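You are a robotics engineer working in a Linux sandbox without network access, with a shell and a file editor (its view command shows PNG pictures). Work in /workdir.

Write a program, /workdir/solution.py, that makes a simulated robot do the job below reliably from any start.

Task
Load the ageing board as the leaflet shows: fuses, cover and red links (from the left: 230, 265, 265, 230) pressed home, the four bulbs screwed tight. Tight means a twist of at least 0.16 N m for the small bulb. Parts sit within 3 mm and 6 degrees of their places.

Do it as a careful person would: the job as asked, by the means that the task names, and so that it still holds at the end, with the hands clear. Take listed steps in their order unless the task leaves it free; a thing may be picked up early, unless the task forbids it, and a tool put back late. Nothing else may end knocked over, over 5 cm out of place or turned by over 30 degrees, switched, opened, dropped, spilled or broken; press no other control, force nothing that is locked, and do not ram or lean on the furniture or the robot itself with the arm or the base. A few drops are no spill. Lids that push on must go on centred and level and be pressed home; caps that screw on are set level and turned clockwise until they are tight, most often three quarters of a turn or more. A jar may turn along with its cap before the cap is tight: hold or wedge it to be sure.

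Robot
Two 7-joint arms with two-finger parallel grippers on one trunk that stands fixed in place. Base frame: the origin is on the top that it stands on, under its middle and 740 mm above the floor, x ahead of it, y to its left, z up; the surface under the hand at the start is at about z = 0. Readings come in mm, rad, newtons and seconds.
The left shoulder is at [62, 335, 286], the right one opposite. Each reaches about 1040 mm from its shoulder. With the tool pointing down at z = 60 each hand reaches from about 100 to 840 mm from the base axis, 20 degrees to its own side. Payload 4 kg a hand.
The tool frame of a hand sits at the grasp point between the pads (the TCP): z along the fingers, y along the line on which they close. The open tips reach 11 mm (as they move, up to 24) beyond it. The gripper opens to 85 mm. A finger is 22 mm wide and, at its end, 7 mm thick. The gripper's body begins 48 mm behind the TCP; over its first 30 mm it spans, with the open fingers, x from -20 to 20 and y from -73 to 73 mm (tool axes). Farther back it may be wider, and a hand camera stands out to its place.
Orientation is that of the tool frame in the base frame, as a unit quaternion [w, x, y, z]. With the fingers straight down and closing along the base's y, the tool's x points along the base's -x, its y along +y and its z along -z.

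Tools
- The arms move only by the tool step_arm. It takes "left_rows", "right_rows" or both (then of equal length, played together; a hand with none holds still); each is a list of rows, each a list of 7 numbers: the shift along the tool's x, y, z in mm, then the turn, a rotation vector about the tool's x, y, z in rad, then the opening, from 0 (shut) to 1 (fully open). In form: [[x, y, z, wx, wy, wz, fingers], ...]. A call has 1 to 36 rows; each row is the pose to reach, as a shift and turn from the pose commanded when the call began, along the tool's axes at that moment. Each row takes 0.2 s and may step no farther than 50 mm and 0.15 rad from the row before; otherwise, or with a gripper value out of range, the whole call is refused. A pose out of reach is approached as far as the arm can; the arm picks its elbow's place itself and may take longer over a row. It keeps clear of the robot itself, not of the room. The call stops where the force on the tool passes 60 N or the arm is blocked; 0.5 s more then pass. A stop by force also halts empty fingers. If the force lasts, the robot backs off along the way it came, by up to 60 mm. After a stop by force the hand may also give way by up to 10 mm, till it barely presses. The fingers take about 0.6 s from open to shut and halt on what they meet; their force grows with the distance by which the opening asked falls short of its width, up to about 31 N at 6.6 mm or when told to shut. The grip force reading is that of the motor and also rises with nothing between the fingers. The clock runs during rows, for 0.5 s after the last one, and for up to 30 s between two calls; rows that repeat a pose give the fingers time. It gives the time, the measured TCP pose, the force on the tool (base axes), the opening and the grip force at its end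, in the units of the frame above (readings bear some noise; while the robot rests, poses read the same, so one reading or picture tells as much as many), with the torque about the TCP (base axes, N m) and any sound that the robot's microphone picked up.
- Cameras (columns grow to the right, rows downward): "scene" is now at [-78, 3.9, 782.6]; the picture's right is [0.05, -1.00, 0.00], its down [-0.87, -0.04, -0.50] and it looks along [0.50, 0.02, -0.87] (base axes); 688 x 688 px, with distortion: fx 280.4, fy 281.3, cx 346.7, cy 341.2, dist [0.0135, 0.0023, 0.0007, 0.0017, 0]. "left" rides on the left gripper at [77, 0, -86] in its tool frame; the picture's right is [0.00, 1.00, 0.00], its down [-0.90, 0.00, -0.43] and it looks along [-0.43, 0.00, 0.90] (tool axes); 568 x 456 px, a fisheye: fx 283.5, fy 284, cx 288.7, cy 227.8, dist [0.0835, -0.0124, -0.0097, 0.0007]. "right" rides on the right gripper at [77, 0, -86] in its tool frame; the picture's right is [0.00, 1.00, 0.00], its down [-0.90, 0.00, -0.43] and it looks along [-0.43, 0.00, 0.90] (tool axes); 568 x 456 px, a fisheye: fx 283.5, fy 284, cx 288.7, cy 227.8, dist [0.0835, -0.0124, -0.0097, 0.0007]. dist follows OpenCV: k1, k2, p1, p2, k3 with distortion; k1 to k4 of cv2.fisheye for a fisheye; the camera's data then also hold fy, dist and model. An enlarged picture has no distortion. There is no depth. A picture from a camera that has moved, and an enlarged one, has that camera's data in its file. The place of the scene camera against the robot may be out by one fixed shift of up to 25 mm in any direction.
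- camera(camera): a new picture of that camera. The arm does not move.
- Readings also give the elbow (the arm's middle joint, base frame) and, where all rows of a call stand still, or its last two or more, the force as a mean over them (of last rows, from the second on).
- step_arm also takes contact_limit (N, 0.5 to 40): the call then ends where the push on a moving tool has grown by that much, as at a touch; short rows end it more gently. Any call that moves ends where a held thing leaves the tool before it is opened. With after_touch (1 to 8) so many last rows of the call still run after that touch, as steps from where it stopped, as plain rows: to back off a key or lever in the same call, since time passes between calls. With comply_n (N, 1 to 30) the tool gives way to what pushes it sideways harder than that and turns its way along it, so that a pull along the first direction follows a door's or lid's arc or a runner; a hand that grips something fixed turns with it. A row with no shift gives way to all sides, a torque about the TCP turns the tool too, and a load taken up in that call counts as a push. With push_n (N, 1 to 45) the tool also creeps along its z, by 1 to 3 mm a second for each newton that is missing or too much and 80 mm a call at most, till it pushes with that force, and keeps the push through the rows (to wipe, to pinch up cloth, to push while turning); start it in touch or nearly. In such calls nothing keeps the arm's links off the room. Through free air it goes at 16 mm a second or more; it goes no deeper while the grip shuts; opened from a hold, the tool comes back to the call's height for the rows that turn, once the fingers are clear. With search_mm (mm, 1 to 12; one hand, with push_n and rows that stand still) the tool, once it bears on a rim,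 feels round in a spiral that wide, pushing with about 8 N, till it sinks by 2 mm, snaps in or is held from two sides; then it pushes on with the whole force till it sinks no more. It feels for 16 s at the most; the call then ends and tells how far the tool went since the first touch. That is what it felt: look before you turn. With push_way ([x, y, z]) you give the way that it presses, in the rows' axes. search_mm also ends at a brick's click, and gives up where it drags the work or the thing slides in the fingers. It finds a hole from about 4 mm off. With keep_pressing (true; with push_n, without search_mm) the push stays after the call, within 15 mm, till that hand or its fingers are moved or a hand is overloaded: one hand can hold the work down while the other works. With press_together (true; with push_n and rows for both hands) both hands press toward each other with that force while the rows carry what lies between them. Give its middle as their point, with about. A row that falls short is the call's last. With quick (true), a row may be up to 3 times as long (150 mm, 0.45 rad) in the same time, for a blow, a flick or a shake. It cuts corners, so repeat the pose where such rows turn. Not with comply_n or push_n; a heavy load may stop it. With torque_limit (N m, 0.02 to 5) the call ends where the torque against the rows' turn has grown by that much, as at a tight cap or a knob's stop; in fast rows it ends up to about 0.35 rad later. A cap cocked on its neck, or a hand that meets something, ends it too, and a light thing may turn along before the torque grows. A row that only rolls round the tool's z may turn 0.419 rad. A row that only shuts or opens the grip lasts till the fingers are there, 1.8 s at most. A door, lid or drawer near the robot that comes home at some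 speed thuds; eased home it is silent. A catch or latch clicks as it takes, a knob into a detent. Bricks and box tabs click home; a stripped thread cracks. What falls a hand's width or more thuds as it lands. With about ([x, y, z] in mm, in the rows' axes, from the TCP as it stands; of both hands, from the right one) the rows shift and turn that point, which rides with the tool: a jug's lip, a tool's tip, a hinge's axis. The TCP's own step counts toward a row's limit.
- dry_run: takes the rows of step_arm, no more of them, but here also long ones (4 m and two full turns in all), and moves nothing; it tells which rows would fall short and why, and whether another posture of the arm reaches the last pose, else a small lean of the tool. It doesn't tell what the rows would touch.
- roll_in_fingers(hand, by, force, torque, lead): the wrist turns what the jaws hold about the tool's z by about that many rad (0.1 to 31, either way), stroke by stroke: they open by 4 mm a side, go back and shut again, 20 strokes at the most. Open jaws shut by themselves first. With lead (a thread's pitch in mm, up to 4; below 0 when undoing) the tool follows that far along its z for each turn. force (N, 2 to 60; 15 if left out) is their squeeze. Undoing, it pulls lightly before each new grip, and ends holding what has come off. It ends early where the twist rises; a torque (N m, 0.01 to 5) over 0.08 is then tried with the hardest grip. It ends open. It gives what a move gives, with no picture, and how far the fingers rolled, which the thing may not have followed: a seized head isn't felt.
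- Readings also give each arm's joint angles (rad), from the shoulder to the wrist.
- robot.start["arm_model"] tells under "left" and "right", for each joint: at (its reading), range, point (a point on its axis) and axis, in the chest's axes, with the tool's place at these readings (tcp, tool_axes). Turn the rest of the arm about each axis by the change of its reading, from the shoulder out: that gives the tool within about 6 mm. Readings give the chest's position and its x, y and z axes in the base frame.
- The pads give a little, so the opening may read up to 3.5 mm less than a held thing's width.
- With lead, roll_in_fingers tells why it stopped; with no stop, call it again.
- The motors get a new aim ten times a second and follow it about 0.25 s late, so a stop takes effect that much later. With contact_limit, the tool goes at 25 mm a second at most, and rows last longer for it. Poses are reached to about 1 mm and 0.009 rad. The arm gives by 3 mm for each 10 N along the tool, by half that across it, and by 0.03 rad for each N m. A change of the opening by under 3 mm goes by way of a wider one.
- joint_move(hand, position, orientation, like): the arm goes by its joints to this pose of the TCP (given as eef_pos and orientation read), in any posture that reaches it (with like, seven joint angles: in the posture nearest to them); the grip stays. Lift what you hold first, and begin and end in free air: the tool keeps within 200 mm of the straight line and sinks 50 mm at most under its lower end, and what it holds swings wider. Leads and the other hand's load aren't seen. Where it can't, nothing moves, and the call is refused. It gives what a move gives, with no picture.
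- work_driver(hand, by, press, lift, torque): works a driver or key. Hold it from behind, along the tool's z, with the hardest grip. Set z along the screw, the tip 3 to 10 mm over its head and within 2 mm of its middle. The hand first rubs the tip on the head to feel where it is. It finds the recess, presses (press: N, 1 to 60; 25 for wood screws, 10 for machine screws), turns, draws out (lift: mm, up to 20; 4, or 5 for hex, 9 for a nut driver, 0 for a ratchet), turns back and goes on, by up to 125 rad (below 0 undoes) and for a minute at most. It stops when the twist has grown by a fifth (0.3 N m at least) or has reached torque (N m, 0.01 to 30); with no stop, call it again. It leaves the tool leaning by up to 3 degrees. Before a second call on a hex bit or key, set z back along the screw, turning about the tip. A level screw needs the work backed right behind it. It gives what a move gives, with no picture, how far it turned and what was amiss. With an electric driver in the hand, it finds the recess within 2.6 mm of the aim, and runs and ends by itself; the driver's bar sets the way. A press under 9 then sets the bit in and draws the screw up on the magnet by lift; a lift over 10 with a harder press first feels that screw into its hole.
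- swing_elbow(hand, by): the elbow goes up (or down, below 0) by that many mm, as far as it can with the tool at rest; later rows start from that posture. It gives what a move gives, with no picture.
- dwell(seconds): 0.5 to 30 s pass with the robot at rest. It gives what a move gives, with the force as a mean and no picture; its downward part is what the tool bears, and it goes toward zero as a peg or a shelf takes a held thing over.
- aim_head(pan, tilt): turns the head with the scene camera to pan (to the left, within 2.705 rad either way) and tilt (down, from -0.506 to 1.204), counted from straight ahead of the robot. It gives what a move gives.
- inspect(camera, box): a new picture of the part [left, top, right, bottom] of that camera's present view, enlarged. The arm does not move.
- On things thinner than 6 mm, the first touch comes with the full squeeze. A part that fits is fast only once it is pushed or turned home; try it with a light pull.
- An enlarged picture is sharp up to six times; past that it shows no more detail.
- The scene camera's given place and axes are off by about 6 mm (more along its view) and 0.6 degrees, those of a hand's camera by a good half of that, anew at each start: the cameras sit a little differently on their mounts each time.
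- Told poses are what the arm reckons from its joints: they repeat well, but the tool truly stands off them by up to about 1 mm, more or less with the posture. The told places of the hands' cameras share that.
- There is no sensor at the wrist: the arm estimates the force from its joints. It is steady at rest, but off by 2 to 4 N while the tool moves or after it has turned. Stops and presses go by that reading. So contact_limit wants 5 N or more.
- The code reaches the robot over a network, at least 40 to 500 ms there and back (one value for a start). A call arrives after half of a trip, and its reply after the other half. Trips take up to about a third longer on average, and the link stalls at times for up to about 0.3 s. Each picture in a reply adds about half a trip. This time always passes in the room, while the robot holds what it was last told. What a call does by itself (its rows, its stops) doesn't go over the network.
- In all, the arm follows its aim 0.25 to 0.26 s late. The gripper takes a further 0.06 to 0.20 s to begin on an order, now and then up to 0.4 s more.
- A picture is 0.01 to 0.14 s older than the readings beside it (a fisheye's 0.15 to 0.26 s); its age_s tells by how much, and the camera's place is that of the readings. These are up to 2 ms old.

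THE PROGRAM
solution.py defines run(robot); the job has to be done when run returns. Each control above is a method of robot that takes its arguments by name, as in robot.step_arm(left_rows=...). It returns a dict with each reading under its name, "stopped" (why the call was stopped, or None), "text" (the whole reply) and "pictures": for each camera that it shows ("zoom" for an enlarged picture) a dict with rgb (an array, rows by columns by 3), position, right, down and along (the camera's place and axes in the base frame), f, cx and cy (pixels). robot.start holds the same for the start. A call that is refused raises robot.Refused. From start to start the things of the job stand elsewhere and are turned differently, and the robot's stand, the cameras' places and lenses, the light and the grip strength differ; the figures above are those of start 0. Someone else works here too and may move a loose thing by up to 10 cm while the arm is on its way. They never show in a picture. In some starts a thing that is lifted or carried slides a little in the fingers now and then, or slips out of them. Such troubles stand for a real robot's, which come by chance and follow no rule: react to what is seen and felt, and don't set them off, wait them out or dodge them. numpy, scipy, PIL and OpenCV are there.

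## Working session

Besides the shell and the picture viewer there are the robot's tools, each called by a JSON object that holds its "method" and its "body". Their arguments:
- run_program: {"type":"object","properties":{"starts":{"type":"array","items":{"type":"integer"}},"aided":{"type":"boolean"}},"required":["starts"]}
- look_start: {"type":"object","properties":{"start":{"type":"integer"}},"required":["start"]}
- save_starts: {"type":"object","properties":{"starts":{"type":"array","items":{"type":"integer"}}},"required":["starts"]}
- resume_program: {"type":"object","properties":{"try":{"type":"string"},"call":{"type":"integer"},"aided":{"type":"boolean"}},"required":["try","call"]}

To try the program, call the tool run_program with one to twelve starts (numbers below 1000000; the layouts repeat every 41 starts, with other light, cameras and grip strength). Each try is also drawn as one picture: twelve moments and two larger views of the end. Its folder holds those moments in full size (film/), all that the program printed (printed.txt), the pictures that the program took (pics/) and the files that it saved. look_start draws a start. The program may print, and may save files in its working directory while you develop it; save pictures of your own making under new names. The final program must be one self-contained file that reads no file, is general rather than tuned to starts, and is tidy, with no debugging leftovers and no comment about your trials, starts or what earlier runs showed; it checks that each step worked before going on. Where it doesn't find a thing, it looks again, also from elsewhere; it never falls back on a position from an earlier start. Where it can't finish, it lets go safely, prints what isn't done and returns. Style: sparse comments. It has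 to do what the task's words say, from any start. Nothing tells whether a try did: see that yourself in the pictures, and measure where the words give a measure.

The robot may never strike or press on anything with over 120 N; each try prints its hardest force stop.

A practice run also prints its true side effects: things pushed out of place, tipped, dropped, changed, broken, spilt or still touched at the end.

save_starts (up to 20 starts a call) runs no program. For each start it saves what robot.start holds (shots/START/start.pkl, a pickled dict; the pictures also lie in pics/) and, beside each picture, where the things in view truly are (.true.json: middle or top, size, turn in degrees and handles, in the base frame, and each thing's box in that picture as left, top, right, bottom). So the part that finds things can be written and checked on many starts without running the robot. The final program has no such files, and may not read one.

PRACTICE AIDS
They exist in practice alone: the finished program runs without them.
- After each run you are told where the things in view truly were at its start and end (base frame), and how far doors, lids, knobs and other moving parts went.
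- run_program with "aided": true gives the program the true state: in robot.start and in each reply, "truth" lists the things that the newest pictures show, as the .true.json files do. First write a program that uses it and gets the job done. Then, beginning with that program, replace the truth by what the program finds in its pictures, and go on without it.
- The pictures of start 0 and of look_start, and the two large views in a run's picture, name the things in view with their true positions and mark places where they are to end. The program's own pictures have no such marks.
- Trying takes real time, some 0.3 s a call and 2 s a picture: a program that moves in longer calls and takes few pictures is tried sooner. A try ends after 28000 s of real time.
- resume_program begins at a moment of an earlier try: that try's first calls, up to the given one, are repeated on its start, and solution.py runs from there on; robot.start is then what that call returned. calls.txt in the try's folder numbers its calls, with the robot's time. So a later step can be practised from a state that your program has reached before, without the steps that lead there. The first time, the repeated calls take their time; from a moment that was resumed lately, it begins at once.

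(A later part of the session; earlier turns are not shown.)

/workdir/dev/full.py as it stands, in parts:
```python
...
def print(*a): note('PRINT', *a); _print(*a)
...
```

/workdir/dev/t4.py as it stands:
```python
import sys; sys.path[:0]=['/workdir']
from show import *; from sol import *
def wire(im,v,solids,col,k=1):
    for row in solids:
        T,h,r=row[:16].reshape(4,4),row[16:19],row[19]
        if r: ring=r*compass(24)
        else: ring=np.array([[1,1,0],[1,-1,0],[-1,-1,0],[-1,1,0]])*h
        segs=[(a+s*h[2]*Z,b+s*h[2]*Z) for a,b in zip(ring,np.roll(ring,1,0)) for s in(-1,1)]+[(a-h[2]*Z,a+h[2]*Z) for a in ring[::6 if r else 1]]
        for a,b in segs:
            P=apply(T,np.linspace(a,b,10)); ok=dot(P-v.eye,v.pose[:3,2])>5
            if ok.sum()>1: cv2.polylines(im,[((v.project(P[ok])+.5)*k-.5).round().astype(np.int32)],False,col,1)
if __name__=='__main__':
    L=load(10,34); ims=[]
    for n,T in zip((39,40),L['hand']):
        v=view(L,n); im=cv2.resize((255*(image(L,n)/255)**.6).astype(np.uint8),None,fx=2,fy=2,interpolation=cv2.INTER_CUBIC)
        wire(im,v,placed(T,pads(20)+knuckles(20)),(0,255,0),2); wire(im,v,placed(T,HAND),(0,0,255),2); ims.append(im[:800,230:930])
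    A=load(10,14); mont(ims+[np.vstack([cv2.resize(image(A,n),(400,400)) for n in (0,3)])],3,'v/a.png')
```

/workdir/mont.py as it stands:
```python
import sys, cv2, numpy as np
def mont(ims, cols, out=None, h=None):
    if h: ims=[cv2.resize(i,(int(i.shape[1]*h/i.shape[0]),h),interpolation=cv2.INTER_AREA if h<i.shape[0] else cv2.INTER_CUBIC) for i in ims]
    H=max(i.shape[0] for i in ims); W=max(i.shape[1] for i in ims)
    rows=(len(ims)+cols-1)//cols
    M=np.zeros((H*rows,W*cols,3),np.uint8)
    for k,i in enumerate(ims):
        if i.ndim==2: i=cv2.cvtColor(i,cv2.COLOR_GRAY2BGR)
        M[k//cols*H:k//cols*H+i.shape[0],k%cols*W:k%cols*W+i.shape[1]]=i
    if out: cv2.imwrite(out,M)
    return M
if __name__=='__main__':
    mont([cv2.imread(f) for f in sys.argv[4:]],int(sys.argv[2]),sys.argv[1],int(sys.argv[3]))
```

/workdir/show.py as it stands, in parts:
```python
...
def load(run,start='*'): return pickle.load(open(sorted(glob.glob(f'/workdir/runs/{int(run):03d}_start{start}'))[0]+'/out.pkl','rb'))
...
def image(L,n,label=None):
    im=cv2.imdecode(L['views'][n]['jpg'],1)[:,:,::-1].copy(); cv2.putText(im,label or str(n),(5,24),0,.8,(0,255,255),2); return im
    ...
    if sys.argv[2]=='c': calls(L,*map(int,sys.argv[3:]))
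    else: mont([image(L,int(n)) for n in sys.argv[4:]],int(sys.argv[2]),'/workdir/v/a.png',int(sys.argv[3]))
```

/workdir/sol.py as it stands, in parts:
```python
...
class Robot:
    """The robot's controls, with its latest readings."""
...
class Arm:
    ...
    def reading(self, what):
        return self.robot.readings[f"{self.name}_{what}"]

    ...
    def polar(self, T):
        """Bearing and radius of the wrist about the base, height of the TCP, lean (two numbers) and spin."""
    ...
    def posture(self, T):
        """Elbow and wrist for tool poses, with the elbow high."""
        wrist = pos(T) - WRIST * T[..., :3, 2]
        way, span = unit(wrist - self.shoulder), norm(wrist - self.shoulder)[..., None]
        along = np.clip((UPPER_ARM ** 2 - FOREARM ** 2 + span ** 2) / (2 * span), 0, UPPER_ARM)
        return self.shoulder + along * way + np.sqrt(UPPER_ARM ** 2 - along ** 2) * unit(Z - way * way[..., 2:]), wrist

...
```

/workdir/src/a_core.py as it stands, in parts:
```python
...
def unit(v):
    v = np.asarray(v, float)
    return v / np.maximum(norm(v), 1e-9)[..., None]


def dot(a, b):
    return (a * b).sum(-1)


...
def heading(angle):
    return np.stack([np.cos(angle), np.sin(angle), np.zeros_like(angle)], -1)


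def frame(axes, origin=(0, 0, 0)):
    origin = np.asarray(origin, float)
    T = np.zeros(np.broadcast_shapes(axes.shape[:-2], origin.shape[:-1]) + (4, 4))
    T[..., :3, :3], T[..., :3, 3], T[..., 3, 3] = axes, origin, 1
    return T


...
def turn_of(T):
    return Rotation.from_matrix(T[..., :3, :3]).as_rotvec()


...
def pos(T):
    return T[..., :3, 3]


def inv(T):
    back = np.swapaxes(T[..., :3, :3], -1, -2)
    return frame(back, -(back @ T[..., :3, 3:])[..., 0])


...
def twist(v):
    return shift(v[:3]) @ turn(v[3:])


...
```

```bash
cd /workdir && cat > n.sh <<'E'
#!/bin/bash
# n.sh RUN START FROM TO [width] [exclude-regex]
awk -v a=$3 -v b=$4 '{n=substr($1,2)+0; if(n>=a&&n<=b||$1!~/^\[/)print}' runs/$(printf %03d $1)_start$2/notes.txt | grep -Ev "sight_rig|align|leaflet|\] sight_board|release>|recover>${6:+|$6}" | sed 's/-0\.0\b/0/g; s/\b0\.0\b/0/g; s/\.0\b//g; s/, / /g; s/  */ /g' | cut -c1-${5:-130}
E
chmod +x n.sh; grep PRINT runs/013_start0/notes.txt | cut -c1-40 | tr '\n' ' '; ./n.sh 13 0 20 215 120 "fit sight|lower|pick gap"
```

```text
[122 v30] PRINT fuse: it does not go hom [158 v37] PRINT fuse: it is not where it [167 v40] PRINT fuse: it is not where it [176 v43] PRINT fuse: it is not where it [185 v46] PRINT fuse: it is not where it [194 v49] PRINT fuse: it is not where it [203 v52] PRINT fuse: it is not where it [212 v55] PRINT fuse: it is not where it [228 v58] PRINT fuse: the grip is not ri [243 v61] PRINT fuse: it slipped out of  [321 v73] PRINT cover: the arm fell shor [354 v78] PRINT cover: the arm fell shor [387 v83] PRINT cover: the arm fell shor [449 v92] PRINT link: the arm fell short [551 v107] PRINT link: the arm fell shor [589 v112] PRINT link: the arm fell shor [656 v123] PRINT link: the arm fell shor [662 v125] PRINT link: no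 hand can get a [667 v127] PRINT link: no hand can get a [767 v143] PRINT bulb: there is no clear [768 v143] PRINT bulb: there is no clear [834 v154] PRINT the board is loaded [21 v12] record link[185.3 -413.3 26 0 0 23.5] 1.00; link[139 -294 26 0 0 -76.3] 1.00; link[132.3 -96.5 26 0 0 -117.4] 1
[21 v12] examine> fuse[362.6 -281.9 6 0 0 -156.6] 1.00
[25 v14] record link[451.2 -253.9 26 0 0 93.4] 1.00S; fuse[357.4 -290 11.1 0 0 21.9] 0.87S; fuse[358.9 -225.7 5.1 0 0 -9
[25 v14] plan left cost 0.5 w38 open 54 lean 0,0 direct True place [294.3 90.2 57 0 0 0]
[25 v14] pick> fuse[358.9 -225.7 5.1 0 0 -99.1] 0.92S
[38 v18] fit pick [1. 0.1 0. ] 0.3 [1.]
[47 v19] sight_hold [2.8 0 20.2 -180 0 0] gap 38.1 mount [ 76.1 0.57 -87.2 ]
[52 v19] press_home> 
[60 v20] press (26,) at [294.1 91. 74.5] F [-4 4.1 27.1] snap None
[61 v20] confirm> 
[62 v21] fit confirm [ 0.1 -0.8 -0. ] 0.3 [1.]
[62 v21] plan right cost 1.5 w38 open 48 lean 7,0 direct True place [294.8 10.5 57 0 0 -0.1]
[62 v21] pick> fuse[357.4 -290 11.1 0 0 21.9] 0.87S
[66 v22] fit pick [-0.3 -0. 0. ] 0.2 [0.92]
[75 v23] sight_hold [-0.7 0 19.7 -180 0 0] gap 38.1 mount [ 78.2 -0.23 -85.6 ]
[80 v23] press_home> 
[88 v24] press (26,) at [294.5 10.3 74.1] F [-5.2 -5.5 27.1] snap None
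[89 v24] confirm> 
[90 v25] fit confirm [ 0.1 0.7 -0. ] 0.1 [1.]
[90 v25] examine> fuse[506.9 -312.1 10.8 0 0 120.1] 0.82
[95 v27] record link[450.6 -253.5 26 0 0 -85.2] 1.00S; fuse[511 -313.9 7.7 4.1 9.1 131.1] 0.81S; fuse[490.6 -212.2 5.2 0
[95 v27] plan right cost 1.8 w38 open 54 lean 25,0 direct True place [294.7 -69.5 57 0 0 -0.1]
[95 v27] pick> fuse[490.6 -212.2 5.2 0 0 -79.3] 0.82S
[98 v28] fit pick [0.3 0.1 0. ] 0.2 [0.83]
[107 v29] sight_hold [8.6 0 18.4 -180 0 0] gap 38.1 mount [ 78.2 -0.32 -85.6 ]
[113 v29] press_home> 
[121 v30] press (26,) at [295.5 -69.8 77.1] F [-2.6 -7.4 25.9] None None
[122 v30] PRINT fuse: it does not go home
[123 v30] plan right cost 1.9 w38 open 54 lean 8,0 direct True place [294.6 -149.5 57 0 0 -0.1]
[123 v30] pick> fuse[511 -313.9 7.7 4.1 9.1 131.1] 0.81S
[126 v31] fit pick [0.3 0.9 0. ] 5 [0.81]
[135 v32] sight_hold [0.7 0 19.9 180 0 0] gap 38.5 mount [ 78.2 -0.07 -85.6 ]
[140 v32] press_home> 
[148 v33] press (26,) at [ 294.1 -149.7 74.4] F [-3.3 -4.2 27.8] snap None
[149 v33] confirm> 
[150 v34] fit confirm [ 0.2 0.6 -0. ] 0.5 [1.]
[150 v34] examine> fuse[294.5 -67.9 55.4 -0.2 0.2 -0.3] 0.82
[155 v36] record fuse[294.3 -68.3 47 0 0 0.9] 0.90S
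[155 v36] plan right cost 5.6 w10.3 open 26.3 lean 40,40 direct True place [294.7 -69.5 57 0 0 -0.1]
[155 v36] pick> fuse[294.3 -68.3 47 0 0 0.9] 0.90S
[158 v37] fit pick [ 0.5 -3.1 0. ] 0.7 [0.5]
[158 v37] PRINT fuse: it is not where it was
[159 v37] examine> fuse[294.3 -68.3 47 0 0 0.9] 0.90
[164 v39] record fuse[294.2 -69.1 47 0 0 -177] 0.93S
[164 v39] plan right cost 6.9 w10.3 open 26.3 lean 40,42 direct True place [294.7 -69.5 57 0 15 -0.1]
[164 v39] pick> fuse[294.2 -69.1 47 0 0 -177] 0.93S
[167 v40] fit pick [ 1.1 -2.8 0. ] 4 [0.57]
[167 v40] PRINT fuse: it is not where it was
[168 v40] examine> fuse[294.2 -69.1 47 0 0 -177] 0.93
[173 v42] record fuse[294.1 -68.9 47 0 0 -177.1] 0.93S
[173 v42] plan right cost 6.9 w10.3 open 26.3 lean 40,42 direct True place [294.7 -69.5 57 0 15 -0.1]
[173 v42] pick> fuse[294.1 -68.9 47 0 0 -177.1] 0.93S
[176 v43] fit pick [ 0.9 -3.5 0. ] 4 [0.59]
[176 v43] PRINT fuse: it is not where it was
[177 v43] examine> fuse[294.1 -68.9 47 0 0 -177.1] 0.93
[182 v45] record fuse[294 -68.7 47 0 0 -177] 0.93S
[182 v45] plan right cost 6.8 w10.3 open 26.3 lean 40,42 direct True place [294.7 -69.5 57 0 15 -0.1]
[182 v45] pick> fuse[294 -68.7 47 0 0 -177] 0.93S
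[185 v46] fit pick [ 1.1 -2.9 0. ] 3.9 [0.6]
[185 v46] PRINT fuse: it is not where it was
[186 v46] examine> fuse[294 -68.7 47 0 0 -177] 0.93
[191 v48] record fuse[294.1 -68.7 47 0 0 2.8] 0.94S
[191 v48] plan right cost 5.9 w10.3 open 26.3 lean 40,40 direct True place [294.7 -69.5 57 0 0 -0.1]
[191 v48] pick> fuse[294.1 -68.7 47 0 0 2.8] 0.94S
[194 v49] fit pick [ 1. -3.5 0. ] 1.3 [0.58]
[194 v49] PRINT fuse: it is not where it was
[195 v49] examine> fuse[294.1 -68.7 47 0 0 2.8] 0.94
[200 v51] record fuse[293.9 -68.9 47 0 0 -177.1] 0.90S
[200 v51] plan right cost 6.9 w10.3 open 26.3 lean 40,42 direct True place [294.7 -69.5 57 0 15 -0.1]
[200 v51] pick> fuse[293.9 -68.9 47 0 0 -177.1] 0.90S
[203 v52] fit pick [ 1.3 -3.5 0. ] 3.6 [0.64]
[203 v52] PRINT fuse: it is not where it was
[204 v52] examine> fuse[293.9 -68.9 47 0 0 -177.1] 0.90
[209 v54] record fuse[294.1 -69 47 0 0 2.9] 0.90S
[209 v54] plan right cost 6 w10.3 open 26.3 lean 30,30 direct True place [294.7 -69.5 57 0 0 -0.1]
[209 v54] pick> fuse[294.1 -69 47 0 0 2.9] 0.90S
[212 v55] fit pick [ 1.1 -1.2 0. ] 4 [0.77]
[212 v55] PRINT fuse: it is not where it was
[213 v55] examine> fuse[294.1 -69 47 0 0 2.9] 0.90
```

```bash
cd /workdir && cat > vv.py <<'E'
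# vv.py COLS H RUN:START:n,n,.. ...   (n/z = central crop by z)
from show import *
ims=[]
for a in sys.argv[3:]:
    r,s,ns=a.split(':'); L=load(r,s)
    for n in ns.split(','):
        n,_,z=n.partition('/'); im=image(L,int(n),' ')
        if z: h,w=im.shape[:2]; k=int(h/2/float(z)); im=im[h//2-k:h//2+k,w//2-k:w//2+k]
        H=int(sys.argv[2]); im=cv2.resize(im,(im.shape[1]*H//im.shape[0],H),interpolation=cv2.INTER_AREA if im.shape[0]>H else cv2.INTER_CUBIC)
        cv2.putText(im,f'{s}:{n}',(4,16),0,.55,(0,255,255),2); ims.append(im)
mont(ims,int(sys.argv[1]),'/workdir/v/a.png',int(sys.argv[2]))
E
./n.sh 13 0 98 122 150 "record|fit"; for s in 6 12; do echo == $s; ./n.sh 13 $s 0 260 110 "fit sight|lower|pick|record|home>|confirm>|examine" | head -24; done; cat runs/013_start20/notes.txt; python3 vv.py 4 350 13:0:29/1.5,30/2,36/3,37 13:2:26,25 13:20:0,1
```

```text
[101 v28] lower short 0.3 at [ 491.1 -212. 25.7] F [0.4 0 1.1]
[105 v28] pick gap 38.1 fuse[490.9 -212.1 5.2 17.3 20.8 -78.2] 0.82 hold [8.6 0 18.4 180 0 0]
[107 v29] sight_hold [8.6 0 18.4 -180 0 0] gap 38.1 mount [ 78.2 -0.32 -85.6 ]
[111 v29] lower short 2.9 at [286. -68.4 73.1] F [-0.6 -3 6.1]
[113 v29] press_home> 
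[120 v30] lower short 4.1 at [295.3 -69.7 79.1] F [0.7 -2.5 10.1]
[121 v30] press (26,) at [295.5 -69.8 77.1] F [-2.6 -7.4 25.9] None None
[122 v30] PRINT fuse: it does not go home
== 6
[12 v4] survey> 
[26 v14] plan left cost 1.5 w38 open 54 lean 7,15 direct True place [245.4 639.8 57 0.1 -15 0.4]
[39 v16] sight_hold [0.1 0 20 0 -180 0] gap 38.1 mount [ 77.5 -0.94 -86.9 ]
[52 v17] press (26,) at [245.8 645.2 75.2] F [-3.7 -3.4 25.9] snap None
[54 v18] fit confirm [ 0.7 -0. 0. ] 2.1 [nan]
[54 v18] PRINT fuse: it does not sit in its place
[55 v18] plan left cost 3.7 w38 open 54 lean 7,0 direct True place [246 559.8 57 0 0 0.4]
[67 v20] sight_hold [-9 0 20.5 180 0 0] gap 38.1 mount [ 77.5 -1.08 -86.9 ]
[80 v21] press (26,) at [244.7 561.1 74.3] F [-1.9 -1.6 25.2] snap None
[82 v22] fit confirm [ 0. 0. -0.] 0.4 [1.]
[82 v22] plan right cost 4 w38 open 54 lean 3,0 direct False place [458.5 191.2 5.2 0 0 -135]
[100 v26] put_down> 
[111 v29] plan left cost 5.2 w10.3 open 26.3 lean 7,15 direct True place [244 479.3 57 0 15 0.1]
[127 v31] sight_hold [-16 0 30.6 116.2 116 21] gap 9.9 mount [ 77.5 -1.46 -86.9 ]
[132 v31] centre> 
[132 v31] PRINT fuse: no hand can get at it
[138 v33] plan left cost 5.3 w38 open 54 lean 1,1 direct False place [93 848.9 5.2 0 0 45]
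[148 v34] PRINT fuse: the grip is not right
[154 v36] plan left cost 6.4 w38 open 54 lean 1,1 direct False place [93 848.9 5.2 0 0 90]
[162 v37] PRINT fuse: the grip is not right
[168 v39] plan left cost 1.3 w38 open 54 lean 0,7 direct True place [243.6 639.3 57 0 -7 0.1]
[180 v41] sight_hold [-4.4 0 24.7 -0.3 175 -0.2] gap 38.1 mount [ 77.5 -1.07 -86.9 ]
[193 v42] press (26,) at [248. 644.6 84.6] F [1.1 -3.7 25.3] None None
[194 v42] PRINT fuse: it does not go home
== 12
[13 v4] survey> 
[26 v13] plan right cost 1.8 w38 open 54 lean 15,0 direct True place [244.6 40.3 57 0 0 0.2]
[38 v15] sight_hold [-2.7 0 25.2 179.7 0.4 -5] gap 38.1 mount [ 78.3 -0.82 -85.5 ]
[51 v16] press (26,) at [244.6 40.5 74.5] F [-2.4 -4.7 25.9] snap None
[53 v17] fit confirm [ 0.1 0.7 -0. ] 0.1 [1.]
[53 v17] plan right cost 5.4 w38 open 54 lean 15,15 direct True place [244.9 -39.7 57 0 -15 0.2]
[66 v19] sight_hold [8.3 0 20.3 0 -180 0] gap 38.1 mount [ 78.3 -0.93 -85.5 ]
[78 v20] press (26,) at [245.2 -34.6 75.2] F [1.3 -3.5 24] snap None
[80 v21] fit confirm [0. 0. 0.] 0 [nan]
[80 v21] PRINT fuse: it does not sit in its place
[81 v21] plan right cost 3.6 w38 open 44 lean 35,7 direct True place [245.2 -119.7 57 0 7 0.2]
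[94 v23] sight_hold [5.5 0 22.1 180 0 0] gap 38.1 mount [ 78.3 -0.94 -85.5 ]
[107 v24] press (26,) at [ 241.9 -119.9 75. ] F [1 -5 25] snap None
[109 v25] fit confirm [ 0.2 0.7 -0. ] 0 [1.]
[114 v27] plan right cost 5.7 w38 open 54 lean 0,0 direct False place [394.3 130.8 5.2 0 0 0]
[124 v28] PRINT fuse: the grip is not right
[130 v30] plan right cost 8.2 w38 open 54 lean 0,0 direct False place [394.3 130.8 5.2 0 0 -90]
[141 v31] PRINT fuse: the grip is not right
[147 v33] plan right cost 0.5 w10.3 open 26.3 lean 0,0 direct True place [244.9 -39.7 57 0 0 0.2]
[160 v35] sight_hold [-1 0 19.4 -127.3 -127.3 0] gap 9.9 mount [ 78.3 -0.95 -85.5 ]
[166 v35] centre> 
[183 v37] press (26,) at [248.5 -39.4 84. ] F [2.4 -5.6 24.9] None None
[184 v37] PRINT fuse: it does not go home
[190 v39] plan right cost 2.9 w38 open 54 lean 6,7 direct True place [244.9 -39.7 57 0 -7 0.2]
[5 v1] sight_rig ([461.0, 171.6, 13.9, 0.2, -1.5, 1.4], 0.19)
[6 v2] sight_rig ([610.2, 182.1, 14.6, 0.0, 0.2, 18.2], 0.31)
[7 v3] sight_rig ([135.7, -53.4, 22.6, -0.2, 0.3, 33.6], 0.33)
[8 v4] sight_rig ([618.7, 170.8, 0.2, -0.4, -0.3, 1.7], 0.23)
[9 v5] sight_rig ([103.3, -112.9, 0.3, -0.1, -0.0, 43.0], 0.22)
[10 v6] sight_rig ([632.3, 199.8, 18.6, -0.2, 0.4, 6.3], 0.22)
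[11 v7] sight_rig ([190.6, -350.2, 28.3, -0.3, -0.5, -24.1], 0.19)
[12 v8] sight_rig ([467.1, 134.6, -5.3, 0.4, -0.7, 15.2], 0.18)
[12 v8] PRINT stopped: the board is not seen
[12 v8] PRINT not done: 4 x fuse, 1 x cover, 4 x link, 4 x bulb
[12 v8] wall 46 cpu 11
```

View /workdir/v/a.png

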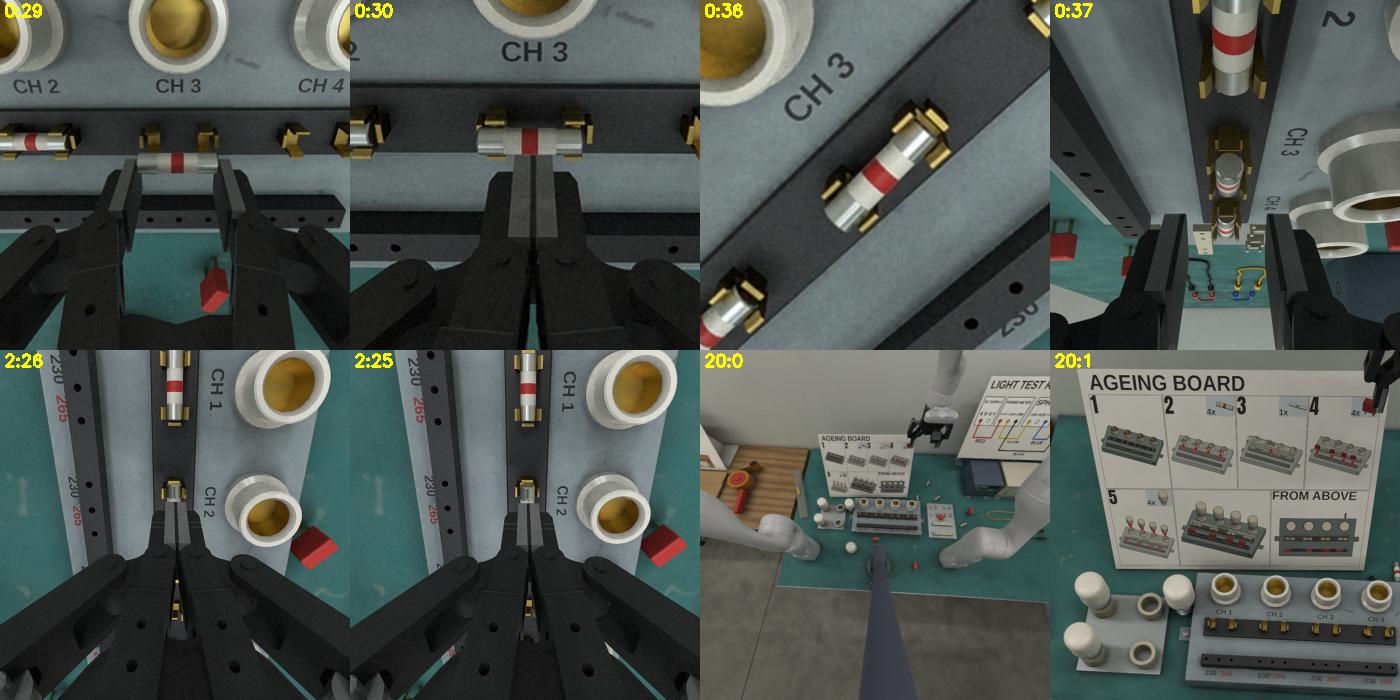

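```bash
cd /workdir && ./n.sh 13 0 290 834 105 "fit sight|lower|pick|record|home>|confirm>|examine" | awk 'NR<8||NR>18' | cut -d' ' -f1,3- ; ./n.sh 13 24 20 110 125 "fit sight|lower|pick|home>|confirm>|examine"
```

```text
[293 plan left cost 3.6 w44 open 60 lean 30,30 direct True place [294.8 -29.5 65 0 0 -0.1]
[306 sight_hold [0.1 0 20.1 0 -150 0] gap 44 mount [ 76.1 0.57 -87.2 ]
[311 press (20,) at [285.9 -29.5 82.5] F [-0.1 0 -0.3] snap stopped in row 7 (left hand): it sank an
[320 press (26,) at [294.2 -29.5 95.9] F [-4.4 6.2 26.5] None None
[321 PRINT cover: the arm fell short
[327 plan left cost 2.5 w44 open 60 lean 0,0 direct True place [294.8 -29.5 65 0 0 -0.1]
[341 sight_hold [-0.1 0 17 -180 0 0] gap 44 mount [ 76.1 0.57 -87.2 ]
[422 plan right cost 0 w13 open 29 lean 0,0 direct True place [237 100.1 59 0 0 -0.1]
[434 sight_hold [0.4 0 16.2 -127.3 -127.3 0] gap 12.8 mount [ 78.2 -0.29 -85.6 ]
[439 press (20,) at [237.1 98.1 75.4] F [-0.1 -0.1 -0.7] snap stopped in row 8 (right hand): it sank
[448 press (26,) at [237. 99.9 94.4] F [-3 -6.5 27.2] None None
[449 PRINT link: the arm fell short
[455 plan left cost 1.8 w13 open 29 lean 30,30 direct True place [236.8 1.1 59 0 0 -0.1]
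[469 sight_hold [0 0 21.2 110.4 -110.4 -29.6] gap 12.8 mount [ 76.1 0.52 -87.2 ]
[474 press (20,) at [235.4 -7.6 78.3] F [0.6 -1.8 0.3] snap stopped in row 8 (left hand): it sank an
[483 press (26,) at [236.6 0.5 94.7] F [-3.3 2.7 25.9] None None
[485 fit confirm [ 0. 0.2 -0. ] 0 [1.]
[485 plan right cost 1.9 w13 open 29 lean 30,30 direct True place [236.7 -78.9 59 0 0 -0.1]
[500 sight_hold [-0.9 0 21.2 -110.4 -110.4 29.6] gap 12.8 mount [ 78.2 -0.37 -85.6 ]
[505 press (20,) at [236.5 -68.7 76.8] F [1.1 -0.9 1.8] snap stopped in row 8 (right hand): it sank
[514 press (26,) at [236.9 -81.1 94.6] F [-3.6 -3.8 26.1] None None
[516 fit confirm [-0. -0.1 0. ] 0.3 [1.]
[524 plan left cost 1 w30 open 46 lean 0,0 direct True place [236.6 -139.9 59 0 0 -0.1]
[536 sight_hold [-0.5 0 15.8 -180 0 0] gap 29.9 mount [ 76.1 0.52 -87.2 ]
[541 press (20,) at [ 236.9 -140.1 74.9] F [0.4 -1.4 0.9] snap stopped in row 8 (left hand): it san
[550 press (26,) at [ 237.4 -140.6 94.8] F [-2.6 7.6 25.6] None None
[551 PRINT link: the arm fell short
[557 plan right cost 1.5 w30 open 46 lean 0,0 direct True place [237 100.1 59 0 0 -0.1]
[572 SWING {'hand': 'right' 'by': np.float64(61.5241828090077)}
[573 sight_hold [-0.3 0 16.5 0 179.9 0] gap 29.9 mount [ 78.2 -0.37 -85.6 ]
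[578 press (20,) at [237.1 99.3 75. ] F [0 -0.4 0.7] snap stopped in row 8 (right hand): it sank an
[588 press (26,) at [237.8 99.6 94.2] F [-1.9 -6.8 25.1] None None
[589 PRINT link: the arm fell short
[595 plan right cost 0.5 w13 open 29 lean 10,10 direct True place [236.6 -139.9 59 0 0 -0.1]
[607 sight_hold [0.1 0 17.1 -122 -122 10.7] gap 12.8 mount [ 78.2 -0.38 -85.6 ]
[612 press (20,) at [ 236.3 -136.9 76. ] F [0.1 -1 0.2] snap stopped in row 8 (right hand): it sank
[621 press (26,) at [ 236.8 -142.3 96.3] F [-1.9 -2.6 26.5] None None
[623 fit confirm [ 0. -0. 0.] 0.4 [0.97]
[628 plan right cost 2.2 w30 open 46 lean 15,15 direct True place [237 100.1 59 0 0 -0.1]
[641 sight_hold [0.2 0 16.6 0 -165 0] gap 29.9 mount [ 78.2 -0.38 -85.6 ]
[646 press (20,) at [232.8 99.9 75. ] F [-0.4 1.1 -0.5] snap stopped in row 8 (right hand): it sank
[655 press (26,) at [237.6 100.7 96.5] F [-3.3 -6.3 24.5] None None
[656 PRINT link: the arm fell short
[662 plan None
[662 PRINT link: no hand can get at it
[667 plan None
[667 PRINT link: no hand can get at it
[672 plan left cost 0.3 w13 open 29 lean 0,0 direct True place [237 100.1 59 0 0 -0.1]
[686 sight_hold [-0.4 0 18.3 127.3 -127.3 0] gap 13.2 mount [ 76.1 0.5 -87.2]
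[691 press (20,) at [236.7 99.9 77.4] F [0.9 -1.1 0.9] snap stopped in row 8 (left hand): it sank a
[700 press (26,) at [236.8 104.1 95.7] F [-2 3.3 25.8] None None
[702 fit confirm [0.1 0.4 0. ] 0.1 [1.]
[702 plan left cost 0 w45 open 61 lean 0,0 direct True place [357 90.4 108 0 0 -0.1]
[714 sight_hold [0.2 0 9 180 0 -0.1] gap 44.4 mount [ 76.1 0.69 -87.2 ]
[719 screw> 
[730 fit confirm [0.3 0.4 0.1] 0.3 [0.9]
[730 plan left cost 1.3 w45 open 61 lean 15,15 direct True place [356.8 10.4 108 0 0 89.9]
[742 sight_hold [0.3 0 8.8 0 -165 0] gap 44.9 mount [ 76.1 0.65 -87.2 ]
[747 screw> 
[759 fit confirm [0.2 0.3 0.1] 0.1 [0.95]
[764 plan right cost 0.5 w45 open 61 lean 0,0 direct True place [356.7 -69.6 108 0 0 44.9]
[767 PRINT bulb: there is no clear way
[768 plan right cost 0.5 w45 open 61 lean 0,0 direct True place [356.7 -69.6 108 0 0 44.9]
[768 PRINT bulb: there is no clear way
[769 plan right cost 0.2 w45 open 61 lean 0,0 direct True place [356.7 -69.6 108 0 0 164.9]
[781 sight_hold [0.2 0 8.3 0 -179.9 0] gap 44.9 mount [ 78.2 -0.29 -85.6 ]
[786 screw> 
[798 fit confirm [ 0.2 -0.2 0.1] 0.5 [0.94]
[805 plan right cost 0.5 w45 open 61 lean 0,0 direct True place [356.6 -149.6 108 0 0 -0.1]
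[817 sight_hold [-0.5 0 8.1 180 0 0] gap 44.4 mount [ 78.2 0.02 -85.6 ]
[822 screw> 
[833 fit confirm [0.2 0.2 0.1] 1.6 [0.94]
[834 PRINT the board is loaded
[834 wall 3008 cpu 566
[27 v15] record link[370.6 132.6 16.1 -4.7 122.1 129.4] 0.94; fuse[443.2 122.6 51.1 0 0 -177.9] 0.72; cover[240 249.2 46.8 -1
[32 v17] record fuse[255.4 -62.9 11.2 0 0 -160.5] 0.86S; fuse[320.8 7.2 12.7 4.1 -28.3 -161.4] 0.87S; fuse[236.2 16.5 11.1 0 
[32 v17] plan left cost 1.7 w10.3 open 26.3 lean 0,0 direct True place [243.8 99.7 57 0 0 -0.2]
[45 v19] sight_hold [0.2 0 19.6 -127.3 127.3 0] gap 10 mount [ 76.3 0.66 -86.9 ]
[51 v19] centre> 
[68 v21] press (26,) at [244.6 100. 74.3] F [-0.9 4 28.6] snap None
[70 v22] fit confirm [ 0.1 -0.9 -0. ] 0.1 [1.]
[70 v22] plan left cost 5.1 w10.3 open 26.3 lean 21,7 direct True place [244.1 179.7 57 0 7 -0.2]
[83 v24] sight_hold [7.3 0 20 -127.3 -127.3 0] gap 10 mount [ 76.3 0.5 -86.9]
[89 v24] centre> 
[89 v24] PRINT fuse: no hand can get at it
[90 v24] plan left cost 4.1 w38 open 54 lean 1,1 direct False place [394.8 369.1 5.2 0 0 180]
[100 v25] put_down> 
[109 v27] record link[362.5 155.2 26 0 0 5.3] 0.86S; fuse[243.6 180.4 49.5 0 0 -0.3] 0.99S
[109 v27] plan None
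[109 v27] PRINT fuse: no hand can get at it
```

```bash
cd /workdir && python3 - <<'E'
from show import *; from sol import *
L=load(13,0)
def P(r,h): return frame(Rotation.from_quat(np.roll(r[h+"_orientation"], -1)).as_matrix(), r[h+"_eef_pos"])
h='right'; C=P(L['start'],h); M=C
for i,c in enumerate(L['calls'][:112],1):
    k=c['args']
    if h+'_rows' in k:
        n,row=k[h+'_rows']; C2=C@twist(np.array(row[:6])); M2=P(c['r'],h)
        if i>58 or i<12: print(i,n,[x for x in k if 'rows' not in x][:1],'cmd',(pos(C2)-pos(C)).round(1),'off',(pos(M2)-pos(C2)).round(1),(turn_of(M2@inv(C2))*1e3).round())
        C=C2;M=M2
E
```

```text
6 12 [] cmd [ -71.9  370.9 -148.3] off [-0.6 -0.4 -0.2] [-3. -3. -0.]
8 14 [] cmd [ -73.2 -165.5    4.6] off [ 0.2 -1.2  0.3] [ 2. -5. -2.]
10 18 [] cmd [ 74.   42.3 -45. ] off [-0.2 -1.   0. ] [-1.  1.  2.]
64 1 [] cmd [0. 0. 0.] off [-0.1 -0.1  0.4] [-3. -3.  4.]
65 23 [] cmd [ 531.5  430.3 -304.1] off [-1.5  1.2  0.4] [-2. -1.  7.]
67 3 [] cmd [ 0.5 -0.2  0.4] off [-1.   1.5  1.2] [ 1. -0.  2.]
68 3 [] cmd [-0.5 -0.2 -0.9] off [-1.   1.8  0.4] [-3. -1.  6.]
69 3 ['contact_limit'] cmd [ -4.   -1.8 -34.9] off [-1.   0.7  0.3] [1. 2. 2.]
70 3 [] cmd [-0.   0.9  0.1] off [-0.8  1.2  0.7] [-4. -5.  6.]
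71 3 [] cmd [-0.1 -0.5 -0.4] off [-0.6  1.5  1.1] [ 2. -3. 10.]
72 1 [] cmd [0. 0. 0.] off [-0.8  1.5  0.9] [ 1. -4. -1.]
73 3 [] cmd [ 0.1  0.  32. ] off [-0.9  2.   0.6] [ 1. -4. -1.]
74 11 [] cmd [-64.4 298.9  26.3] off [-2.5  1.5 -0.3] [-1. -4.  7.]
76 3 [] cmd [ 2.   1.  -7.1] off [-2.7  0.8 -0.5] [-4. -3.  2.]
77 3 [] cmd [0.2 0.7 0.2] off [-2.8  1.3 -0.4] [-5. -3.  7.]
78 3 ['contact_limit'] cmd [ 0.1 -0.5 -9.1] off [-2.5  0.8 -0.3] [ 2. -1.  2.]
79 1 [] cmd [0. 0. 0.] off [-2.6  0.8 -0.2] [ 2. -3.  2.]
80 3 [] cmd [ 0.1 -0.2 36. ] off [-2.8  1.6  0.5] [ 2. -3.  2.]
81 1 [] cmd [0. 0. 0.] off [-2.8  1.3  0. ] [ 2. -1.  2.]
82 3 [] cmd [-0.6 -0.3 -9. ] off [-3.   0.8 -0. ] [-2.  1.  1.]
84 3 [] cmd [ -0.4   0.3 -12.1] off [-2.1  1.7 -0.4] [-4.  1.  6.]
85 3 [] cmd [-0.9 -0.9  0.4] off [-2.3  1.7 -0.5] [-7.  1. 10.]
86 3 ['contact_limit'] cmd [  0.2   0.1 -11.9] off [-3.   1.2  3.1] [-0. -7.  7.]
87 3 ['contact_limit'] cmd [ 0.7  0.4 -3.6] off [-2.8  0.9  6.7] [-3. -5.  9.]
88 8 ['push_n'] cmd [0. 0. 0.] off [-2.7  1.2  2.4] [-3. -9.  9.]
89 3 [] cmd [ 0.3 -0.1 30. ] off [-2.3  1.4 -9. ] [-3. -7.  9.]
91 11 [] cmd [ 131.7 -240.6   39.8] off [-1.9  1.8 -8.2] [-3.  1.  5.]
92 1 [] cmd [0. 0. 0.] off [-1.9  2.1 -8. ] [-3. -1.  5.]
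94 6 [] cmd [ -25.3 -130.1    0.2] off [-1.2  2.1 -7.4] [ 0. -5.  3.]
96 1 [] cmd [0. 0. 0.] off [-0.9  2.3 -7.5] [ 0. -5.  5.]
97 12 [] cmd [ 90.8 131.9 -76.3] off [-0.9  2.5 -7.8] [-3. -0. 10.]
99 3 [] cmd [-0.1  0.4  0.7] off [-1.1  2.4 -7.6] [-8. -5.  9.]
100 3 [] cmd [ 0.2  0.1 -0.2] off [-1.4  2.2 -7.7] [-3. -7.  8.]
101 3 ['contact_limit'] cmd [ -2.6  15.2 -32.4] off [-1.   1.9 -7.9] [ 1. -0.  7.]
102 3 [] cmd [-0.2  0.2  0.1] off [-1.3  2.  -8.2] [-1. -5.  6.]
103 3 [] cmd [ 0.3 -0.1  0.3] off [-1.1  1.8 -8.6] [-4. -0.  5.]
104 1 [] cmd [0. 0. 0.] off [-1.1  1.8 -8.6] [-4. -0.  5.]
105 3 [] cmd [ 0.  -0.1 32. ] off [-1.4  1.8 -7.4] [-4. -0.  5.]
106 18 [] cmd [-203.8  143.6   29.5] off [-2.5  1.9 -9.1] [-4. -4.  5.]
108 3 [] cmd [-0.2 -0.5 -7.1] off [-2.7  0.8 -8.9] [-6. -8. -0.]
109 3 [] cmd [ 0.2  1.  -0.2] off [-2.5  0.6 -9. ] [-7. -2.  5.]
110 3 ['contact_limit'] cmd [-0.3  0.3 -8.9] off [-2.6  0.2 -6.9] [-2. -7. 10.]
111 3 ['contact_limit'] cmd [ 0.1  0.3 -2.1] off [-2.2  0.9 -4.1] [-7. -3.  3.]
112 1 [] cmd [0. 0. 0.] off [-2.2  1.5 -3.4] [-7. -3.  3.]
```

```bash
cd /workdir && python3 show.py 13:24 c 99 104; python3 show.py 13:0 c 763 770;  ./n.sh 13 6 195 330 150 "fit sight|lower|pick|home>|confirm>|record $" | tail -22; python3 show.py 13:6 c 230 300 | grep -i "reach" | head -4 | cut -c1-330; ./n.sh 13 24 12 27 400 | tr ';' '\n' | grep cover
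```

```text
99 l 265.4 1  [250.1, -64.9, 30.2] q [1.2, 0.7, 0.1, 1.9, -0.1, 0.6, -1.1] ez 605 F [1, 0, 0] g 38.8 
100 l 266.7 3  [250.4, -65.5, 62.5] q [1.2, 0.6, 0.1, 1.8, -0.1, 0.7, -1.1] ez 622 F [1, 0, -1] g 38.8 
101 l 271.3 18  [389.9, 369.4, 53.1] q [0.0, 0.5, 0.2, 2.2, -0.2, 0.4, 0.3] ez 649 F [2, 0, 0] g 38.0 
102 l 273.2 3 {'contact_limit': 7} [389.1, 368.9, 23.9] q [-0.0, 0.6, 0.1, 2.2, -0.2, 0.3, 0.3] ez 631 F [0, -1, 3] g 38.0 
103 l 274.2 1  [389.0, 369.1, 23.8] q [-0.0, 0.6, 0.1, 2.2, -0.2, 0.3, 0.3] ez 632 F [0, 0, -1] g 50.4 
104 l 275.5 3  [390.2, 369.6, 59.8] q [-0.0, 0.5, 0.2, 2.2, -0.2, 0.5, 0.3] ez 653 F [-1, 0, 0] g 50.4 
763 l 1986.2 8  [199.3, 218.9, 188.9] q [0.3, 0.4, -0.6, 2.1, 0.2, 1.3, 1.0] ez 681 F [2, -1, 0] g 85.1 
764 inspect {'camera': 'left', 'box': [18, 54, 350, 386]}
765 l 1996.8 21  [214.3, 646.0, 305.7] q [-0.8, 0.3, 0.4, 1.6, -0.1, 1.5, 0.5] ez 692 F [2, -2, 0] g 85.1 
766 l 2000.0 12  [-167.2, 719.4, 369.1] q [-1.6, 0.4, 0.8, 1.3, -0.3, 1.6, 0.3] ez 673 F [1, 1, 1] g 85.1 
767 r 2001.4 1  [-167.5, -717.7, 368.9] q [-1.4, 0.5, 1.2, 1.3, -0.4, 1.6, 0.4] ez 656 F [0, -1, -2] g 61.2 
768 r 2004.3 3  [-167.5, -717.6, 374.2] q [-1.4, 0.5, 1.2, 1.3, -0.4, 1.7, 0.4] ez 657 F [0, -1, -2] g 61.2 
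769 r 2007.3 3  [-167.1, -717.9, 379.1] q [-1.4, 0.5, 1.2, 1.3, -0.4, 1.7, 0.4] ez 657 F [0, 0, -2] g 61.2 
770 r 2016.0 36  [211.9, 93.5, 193.8] q [1.5, 0.5, 0.4, 1.7, -0.2, 1.0, -0.7] ez 664 F [0, 0, -1] g 61.2 
[283 v61] SWING {'hand': 'left' 'by': np.float64(128.07706013855682)}
[284 v62] record fuse[93 848.8 5.1 0 0 -118] 0.89S
[284 v62] plan left cost 3.1 w10.3 open 26.3 lean 10,12 direct True place [244 479.3 57 0 7 0.1]
[286 v62] PRINT fuse: the arm fell short
[287 v62] plan left cost 3.7 w10.3 open 26.3 lean 0,15 direct True place [244 479.3 57 0 15 0.1]
[289 v62] SWING {'hand': 'left' 'by': np.float64(203.25958115239678)}
[299 v63] PRINT fuse: the arm fell short
[300 v63] put_down> 
[303 v63] SWING {'hand': 'left' 'by': np.float64(175.31553270665768)}
[306 v63] examine> fuse[418.9 616.7 51.1 0 0 66.4] 0.71
[311 v64] SWING {'hand': 'left' 'by': np.float64(55.88957230864901)}
[314 v65] SWING {'hand': 'left' 'by': np.float64(75.02940050667667)}
[315 v66] survey> 
[319 v69] record fuse[419.7 615.3 51.7 0 0 50.7] 0.76; bulb[276.1 590.5 70.2 -35.6 -26.6 -102] 0.61; bulb[269.3 505.4 83.6 -44.1 -25.5 -113.4] 0.66; b
[320 v70] record cover[220.2 963.2 33 0 0 89.4] 1.00; bulb[279.5 836.3 69.9 0 0 52.2] 0.98
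[321 v71] record link[476 333.9 26 0 0 23.7] 1.00; bulb[270.9 505.8 82.2 -42.3 -32.5 -98.4] 0.68
[322 v72] record link[476.1 333.7 26 0 0 -156.8] 1.00; bulb[272.6 437.8 72.1 -25.9 -28.4 -81.7] 0.63
[323 v73] record cover[220.3 963.1 33 0 0 89.3] 1.00; bulb[268 447.6 63.4 0 0 160.9] 0.73
[323 v73] examine> fuse[419.7 615.3 51.7 0 0 50.7] 0.76
[327 v74] SWING {'hand': 'left' 'by': np.float64(192.61318829865274)}
[329 v75] PRINT fuse: the arm fell short
[330 v75] survey> 
231 l 557.7 swing_elbow {'by': np.float64(154.84653371835532)} [243.5, 639.7, 99.1] q [-1.9, 1.0, -1.4, 2.1, -2.0, -1.2, 3.1] ez 512 F [0, -1, 2] g 0.0 {'left hand out of reach, approached as far as the arm can': 'row 1'}
249 l 622.8 swing_elbow {'by': np.float64(155.88519319232194)} [169.3, 675.9, 164.8] q [-2.1, 0.9, -1.5, 2.0, -2.2, -1.3, 3.1] ez 567 F [0, 2, -1] g 0.0 {'left hand out of reach, approached as far as the arm can': 'row 1'}
252 l 627.5 11  [234.4, 647.6, 162.6] q [-1.7, 1.5, -2.1, 2.0, -1.9, -2.0, 3.1] ez 322 F [0, 2, 0] g 85.2 {'left hand out of reach, approached as far as the arm can': 'row 7 (row 7: joint 6, 7 at its end (1 is at the shoulder); short by 14.0 mm and 0.14 rad)'}
254 l 630.2 4  [223.4, 666.6, 168.0] q [-1.8, 1.5, -2.1, 1.9, -1.9, -2.1, 3.1] ez 327 F [1, 2, -1] g 85.2 {'left hand out of reach, approached as far as the arm can': 'row 2 (row 2: joint 6, 7 at its end (1 is at the shoulder); short by 14.0 mm and 0.035 rad)'}
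[15 v8] record cover[366.9 646.6 33 0 0 82.9] 1.00
[18 v11] record cover[367 646.5 33 0 0 82.7] 1.00
 cover[240 249.2 46.8 -153.3 -19.7 2.7] 0.68
 cover[241.2 99.6 44 -168.6 2.5 -9.5] 0.60
```

```bash
cd /workdir && python3 show.py 13:6 c 194 230 | grep -v inspect | cut -c1-105 | awk '$4>5 || /swing/'; ./n.sh 13 6 194 230 130 "fit sight|lower|pick|home>|confirm>|record $|exam";  ./n.sh 13 24 90 99 150;  python3 vv.py 4 350 13:24:17,25 13:6:26,28
```

```text
199 l 492.2 8  [232.0, 652.8, 162.8] q [-0.6, 0.4, 0.7, 2.0, -0.3, 0.9, -1.0] ez 677 F [2, 5, 0] g 85.2 
202 l 506.9 9  [261.0, 615.6, 100.6] q [0.1, 0.6, 0.9, 2.3, 0.3, 0.4, -1.3] ez 623 F [1, 0, 2] g 26.0 
220 l 543.0 22  [243.3, 638.7, 95.9] q [-1.9, 1.1, -1.5, 2.1, -2.0, -1.3, 3.0] ez 484 F [0, -1, 0] g 54.2
221 l 544.3 swing_elbow {'by': np.float64(180.61898260653913)} [243.2, 638.9, 96.4] q [-1.9, 1.0, -1.4, 2
[194 v42] PRINT fuse: it does not go home
[200 v44] record fuse[244.4 638.7 49.1 9 0.3 4] 0.93S
[200 v44] plan left cost 6.5 w10.3 open 26.3 lean 33,21 direct True place [243.6 639.3 57 0 7 0.1]
[212 v46] sight_hold [-6.9 0 20.9 105.3 105.2 36.4] gap 10.5 mount [ 77.5 -1.09 -86.9 ]
[218 v46] centre> 
[221 v46] SWING {'hand': 'left' 'by': np.float64(180.61898260653913)}
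[90 v24] plan left cost 4.1 w38 open 54 lean 1,1 direct False place [394.8 369.1 5.2 0 0 180]
[90 v24] pick> fuse[255.4 -62.9 11.2 0 0 -160.5] 0.86S
[93 v25] fit pick [-0.1 -0. 0. ] 0.6 [0.9]
[96 v25] lower short 0.6 at [250.1 -64.8 31. ] F [0.2 0.1 0.4]
```

View /workdir/v/a.png

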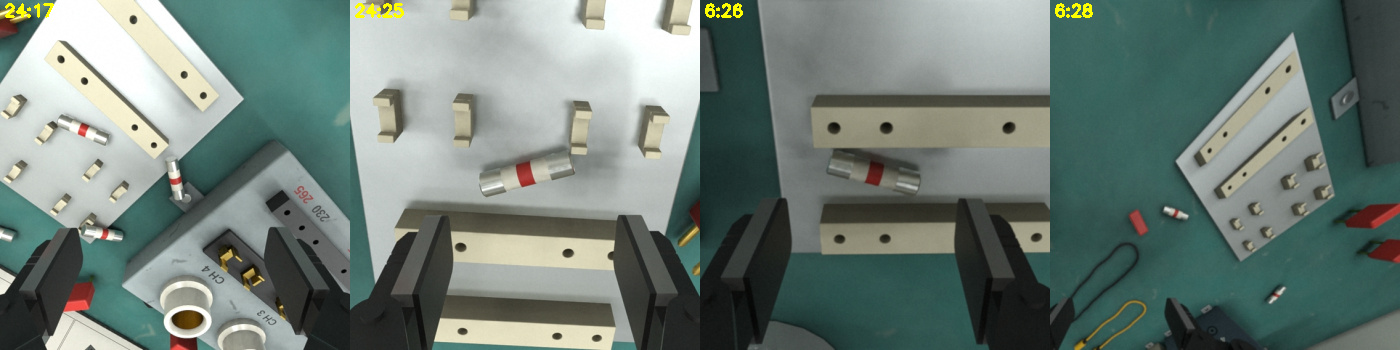

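```bash
cd /workdir && ./n.sh 13 24 110 205 110 "fit sight|lower|pick|home>|confirm>|record|exam|None|no hand"; cat > dev/t9.py <<'E'
from t5 import *
R0=Robot(R); A={h:Arm(R0,h) for h in('left','right')}
for a in sys.argv[2:]:
    L=load(*a.split(':')); last=None; n=0
    for i,c in enumerate(L['calls'],1):
        for h,arm in A.items():
            if h+'_rows' not in c['args']: continue
            R0.readings.update(c['r']); T=arm.pose; e,w=arm.posture(T); p=arm.polar(T); ac=np.cross(Z,heading(p[0])); q=np.array(arm.reading('joint angles'))
            back=dot(np.cross(unit(w-e),T[:3,2]),ac); sag=e[2]-arm.reading('elbow')[2]
            if (back<float(sys.argv[1]) or abs(q[4])>1.2 or sag>50) and (last is None or abs(q-last).max()>.5) and n<6:
                print(a,i,h[0],f'back {back:.2f} side {dot(T[:3,2],ac):.2f} sag {sag:.0f}',p[[0,1,5]].round(1),q.round(1)); last=q; n+=1
E
python3 dev/t9.py 0.2 13:0 13:2 13:6 13:12 13:24
```

```text
[121 v32] plan left cost 3.4 w10.3 open 26.3 lean 7,7 direct True place [244.1 179.7 57 0 7 -0.2]
[133 v34] sight_hold [-17.2 0 31.8 -120.5 120.3 -13.7] gap 10.4 mount [ 76.3 0.71 -86.9 ]
[138 v34] centre> 
[205 v57] PRINT not done: 3 x fuse 1 x cover 4 x link 4 x bulb
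[205 v57] wall 1470 cpu 393
13:0 10 r back 0.17 side 0.69 sag 28 [  0.2 337.1  -1.4] [-0.3  0.6 -0.7  2.2 -1.   0.4 -0.5]
13:0 571 r back 0.71 side -0.00 sag 62 [  1.2 465.9   2. ] [ 0.6  0.8 -1.   1.7  0.8  1.   1.3]
13:2 10 r back 0.15 side 0.68 sag 13 [  0.2 328.7  -1.4] [-0.2  0.6 -0.5  2.2 -1.2  0.5 -0.3]
13:2 262 l back 0.80 side -0.08 sag 56 [ -1.  512.5  -2. ] [ 0.5  0.9 -0.9  1.5  0.7  1.1  1.5]
13:6 207 l back 0.20 side 0.54 sag 37 [  0.5 313.4   1.1] [ 0.1  0.7  0.8  2.3  0.3  0.2 -1.2]
13:6 214 l back -0.16 side 0.60 sag 4 [  0.5 245.1   1.1] [-0.2  0.6  0.3  2.5 -1.2 -0.5  0.1]
13:6 220 l back 0.57 side 0.01 sag 181 [  1.  360.4  -1. ] [-1.9  1.1 -1.5  2.1 -2.  -1.3  3. ]
13:6 239 l back 1.00 side 0.00 sag 56 [  2.1 452.6   0. ] [-2.8  0.6 -1.4  1.2 -2.5 -1.7  2.6]
13:6 248 l back 0.74 side 0.00 sag 156 [  1.3 362.1  -0.9] [-2.1  1.  -1.6  2.  -2.1 -1.4  3. ]
13:6 252 l back 0.74 side -0.00 sag 363 [  1.1 363.6  -1.3] [-1.7  1.5 -2.1  2.  -1.9 -2.   3.1]
13:12 535 l back 1.00 side -0.00 sag 53 [  2.1 450.    0. ] [-1.3  0.6  1.4  1.3 -0.6  1.7  0.5]
13:24 72 l back 0.15 side -0.31 sag 14 [ -0.6 324.9  -0.7] [ 0.2  0.6 -0.5  2.2 -0.2  0.2  0.8]
```

```bash
cd /workdir && ./n.sh 13 12 36 42 130 board; ./n.sh 13 6 178 185 130 board;  ./n.sh 13 6 125 131 130 board; ./n.sh 13 24 131 137 130 board; python3 vv.py 4 350 13:12:15/2 13:6:41/2,31/2 13:24:34/2
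```

```text
[36 v14] pick gap 38.1 fuse[362.2 -294.1 5.1 -8.1 13.5 61.7] 0.89 hold [0.1 0 22.1 180 0 0]
[38 v15] fit sight_hold [-0.6 -0.6 0. ] 0 [0.88]
[38 v15] fit sight_hold [-0.8 -0.5 -1.1] 1.8 [1.]
[38 v15] sight_hold [-2.7 0 25.2 179.7 0.4 -5] gap 38.1 mount [ 78.3 -0.82 -85.5 ]
[41 v15] lower short 0.4 at [249. 39.8 76.7] F [-1.7 0.1 -0.2]
[178 v40] pick gap 38.4 fuse[460.5 191.4 5.1 0 0 -147.2] 0.85 hold [-0.5 0 19.8 0 -180 0]
[180 v41] fit sight_hold [-1.3 -0.5 -0.2] 0 [0.76]
[180 v41] fit sight_hold [-1.3 -0.4 0.9] 0.2 [0.88]
[180 v41] sight_hold [-4.4 0 24.7 -0.3 175 -0.2] gap 38.1 mount [ 77.5 -1.07 -86.9 ]
[183 v41] lower short 0.5 at [239.5 640.4 76.7] F [-2.6 1.7 2]
[185 v41] press_home> 
[127 v31] fit sight_hold [-0.1 -1.5 0. ] 0 [0.8]
[127 v31] fit sight_hold [ 0.2 0.2 -0.6] 4.5 [0.94]
[127 v31] sight_hold [-16 0 30.6 116.2 116 21] gap 9.9 mount [ 77.5 -1.46 -86.9 ]
[130 v31] lower short 0.5 at [253.8 483.8 85. ] F [-2.3 0.2 0.9]
[131 v33] pick gap 10.4 fuse[395.7 370.1 5.2 -1.5 6.9 25] 0.81 hold [-7.4 0 21.1 127.3 -127.3 0]
[133 v34] fit sight_hold [ 0.2 0.1 -0. ] 0 [0.83]
[133 v34] fit sight_hold [ 0.1 -0.2 -0.7] 7 [1.]
[133 v34] sight_hold [-17.2 0 31.8 -120.5 120.3 -13.7] gap 10.4 mount [ 76.3 0.71 -86.9 ]
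[136 v34] lower short 0.6 at [248.5 171.3 87.3] F [0 0.7 0.6]
```

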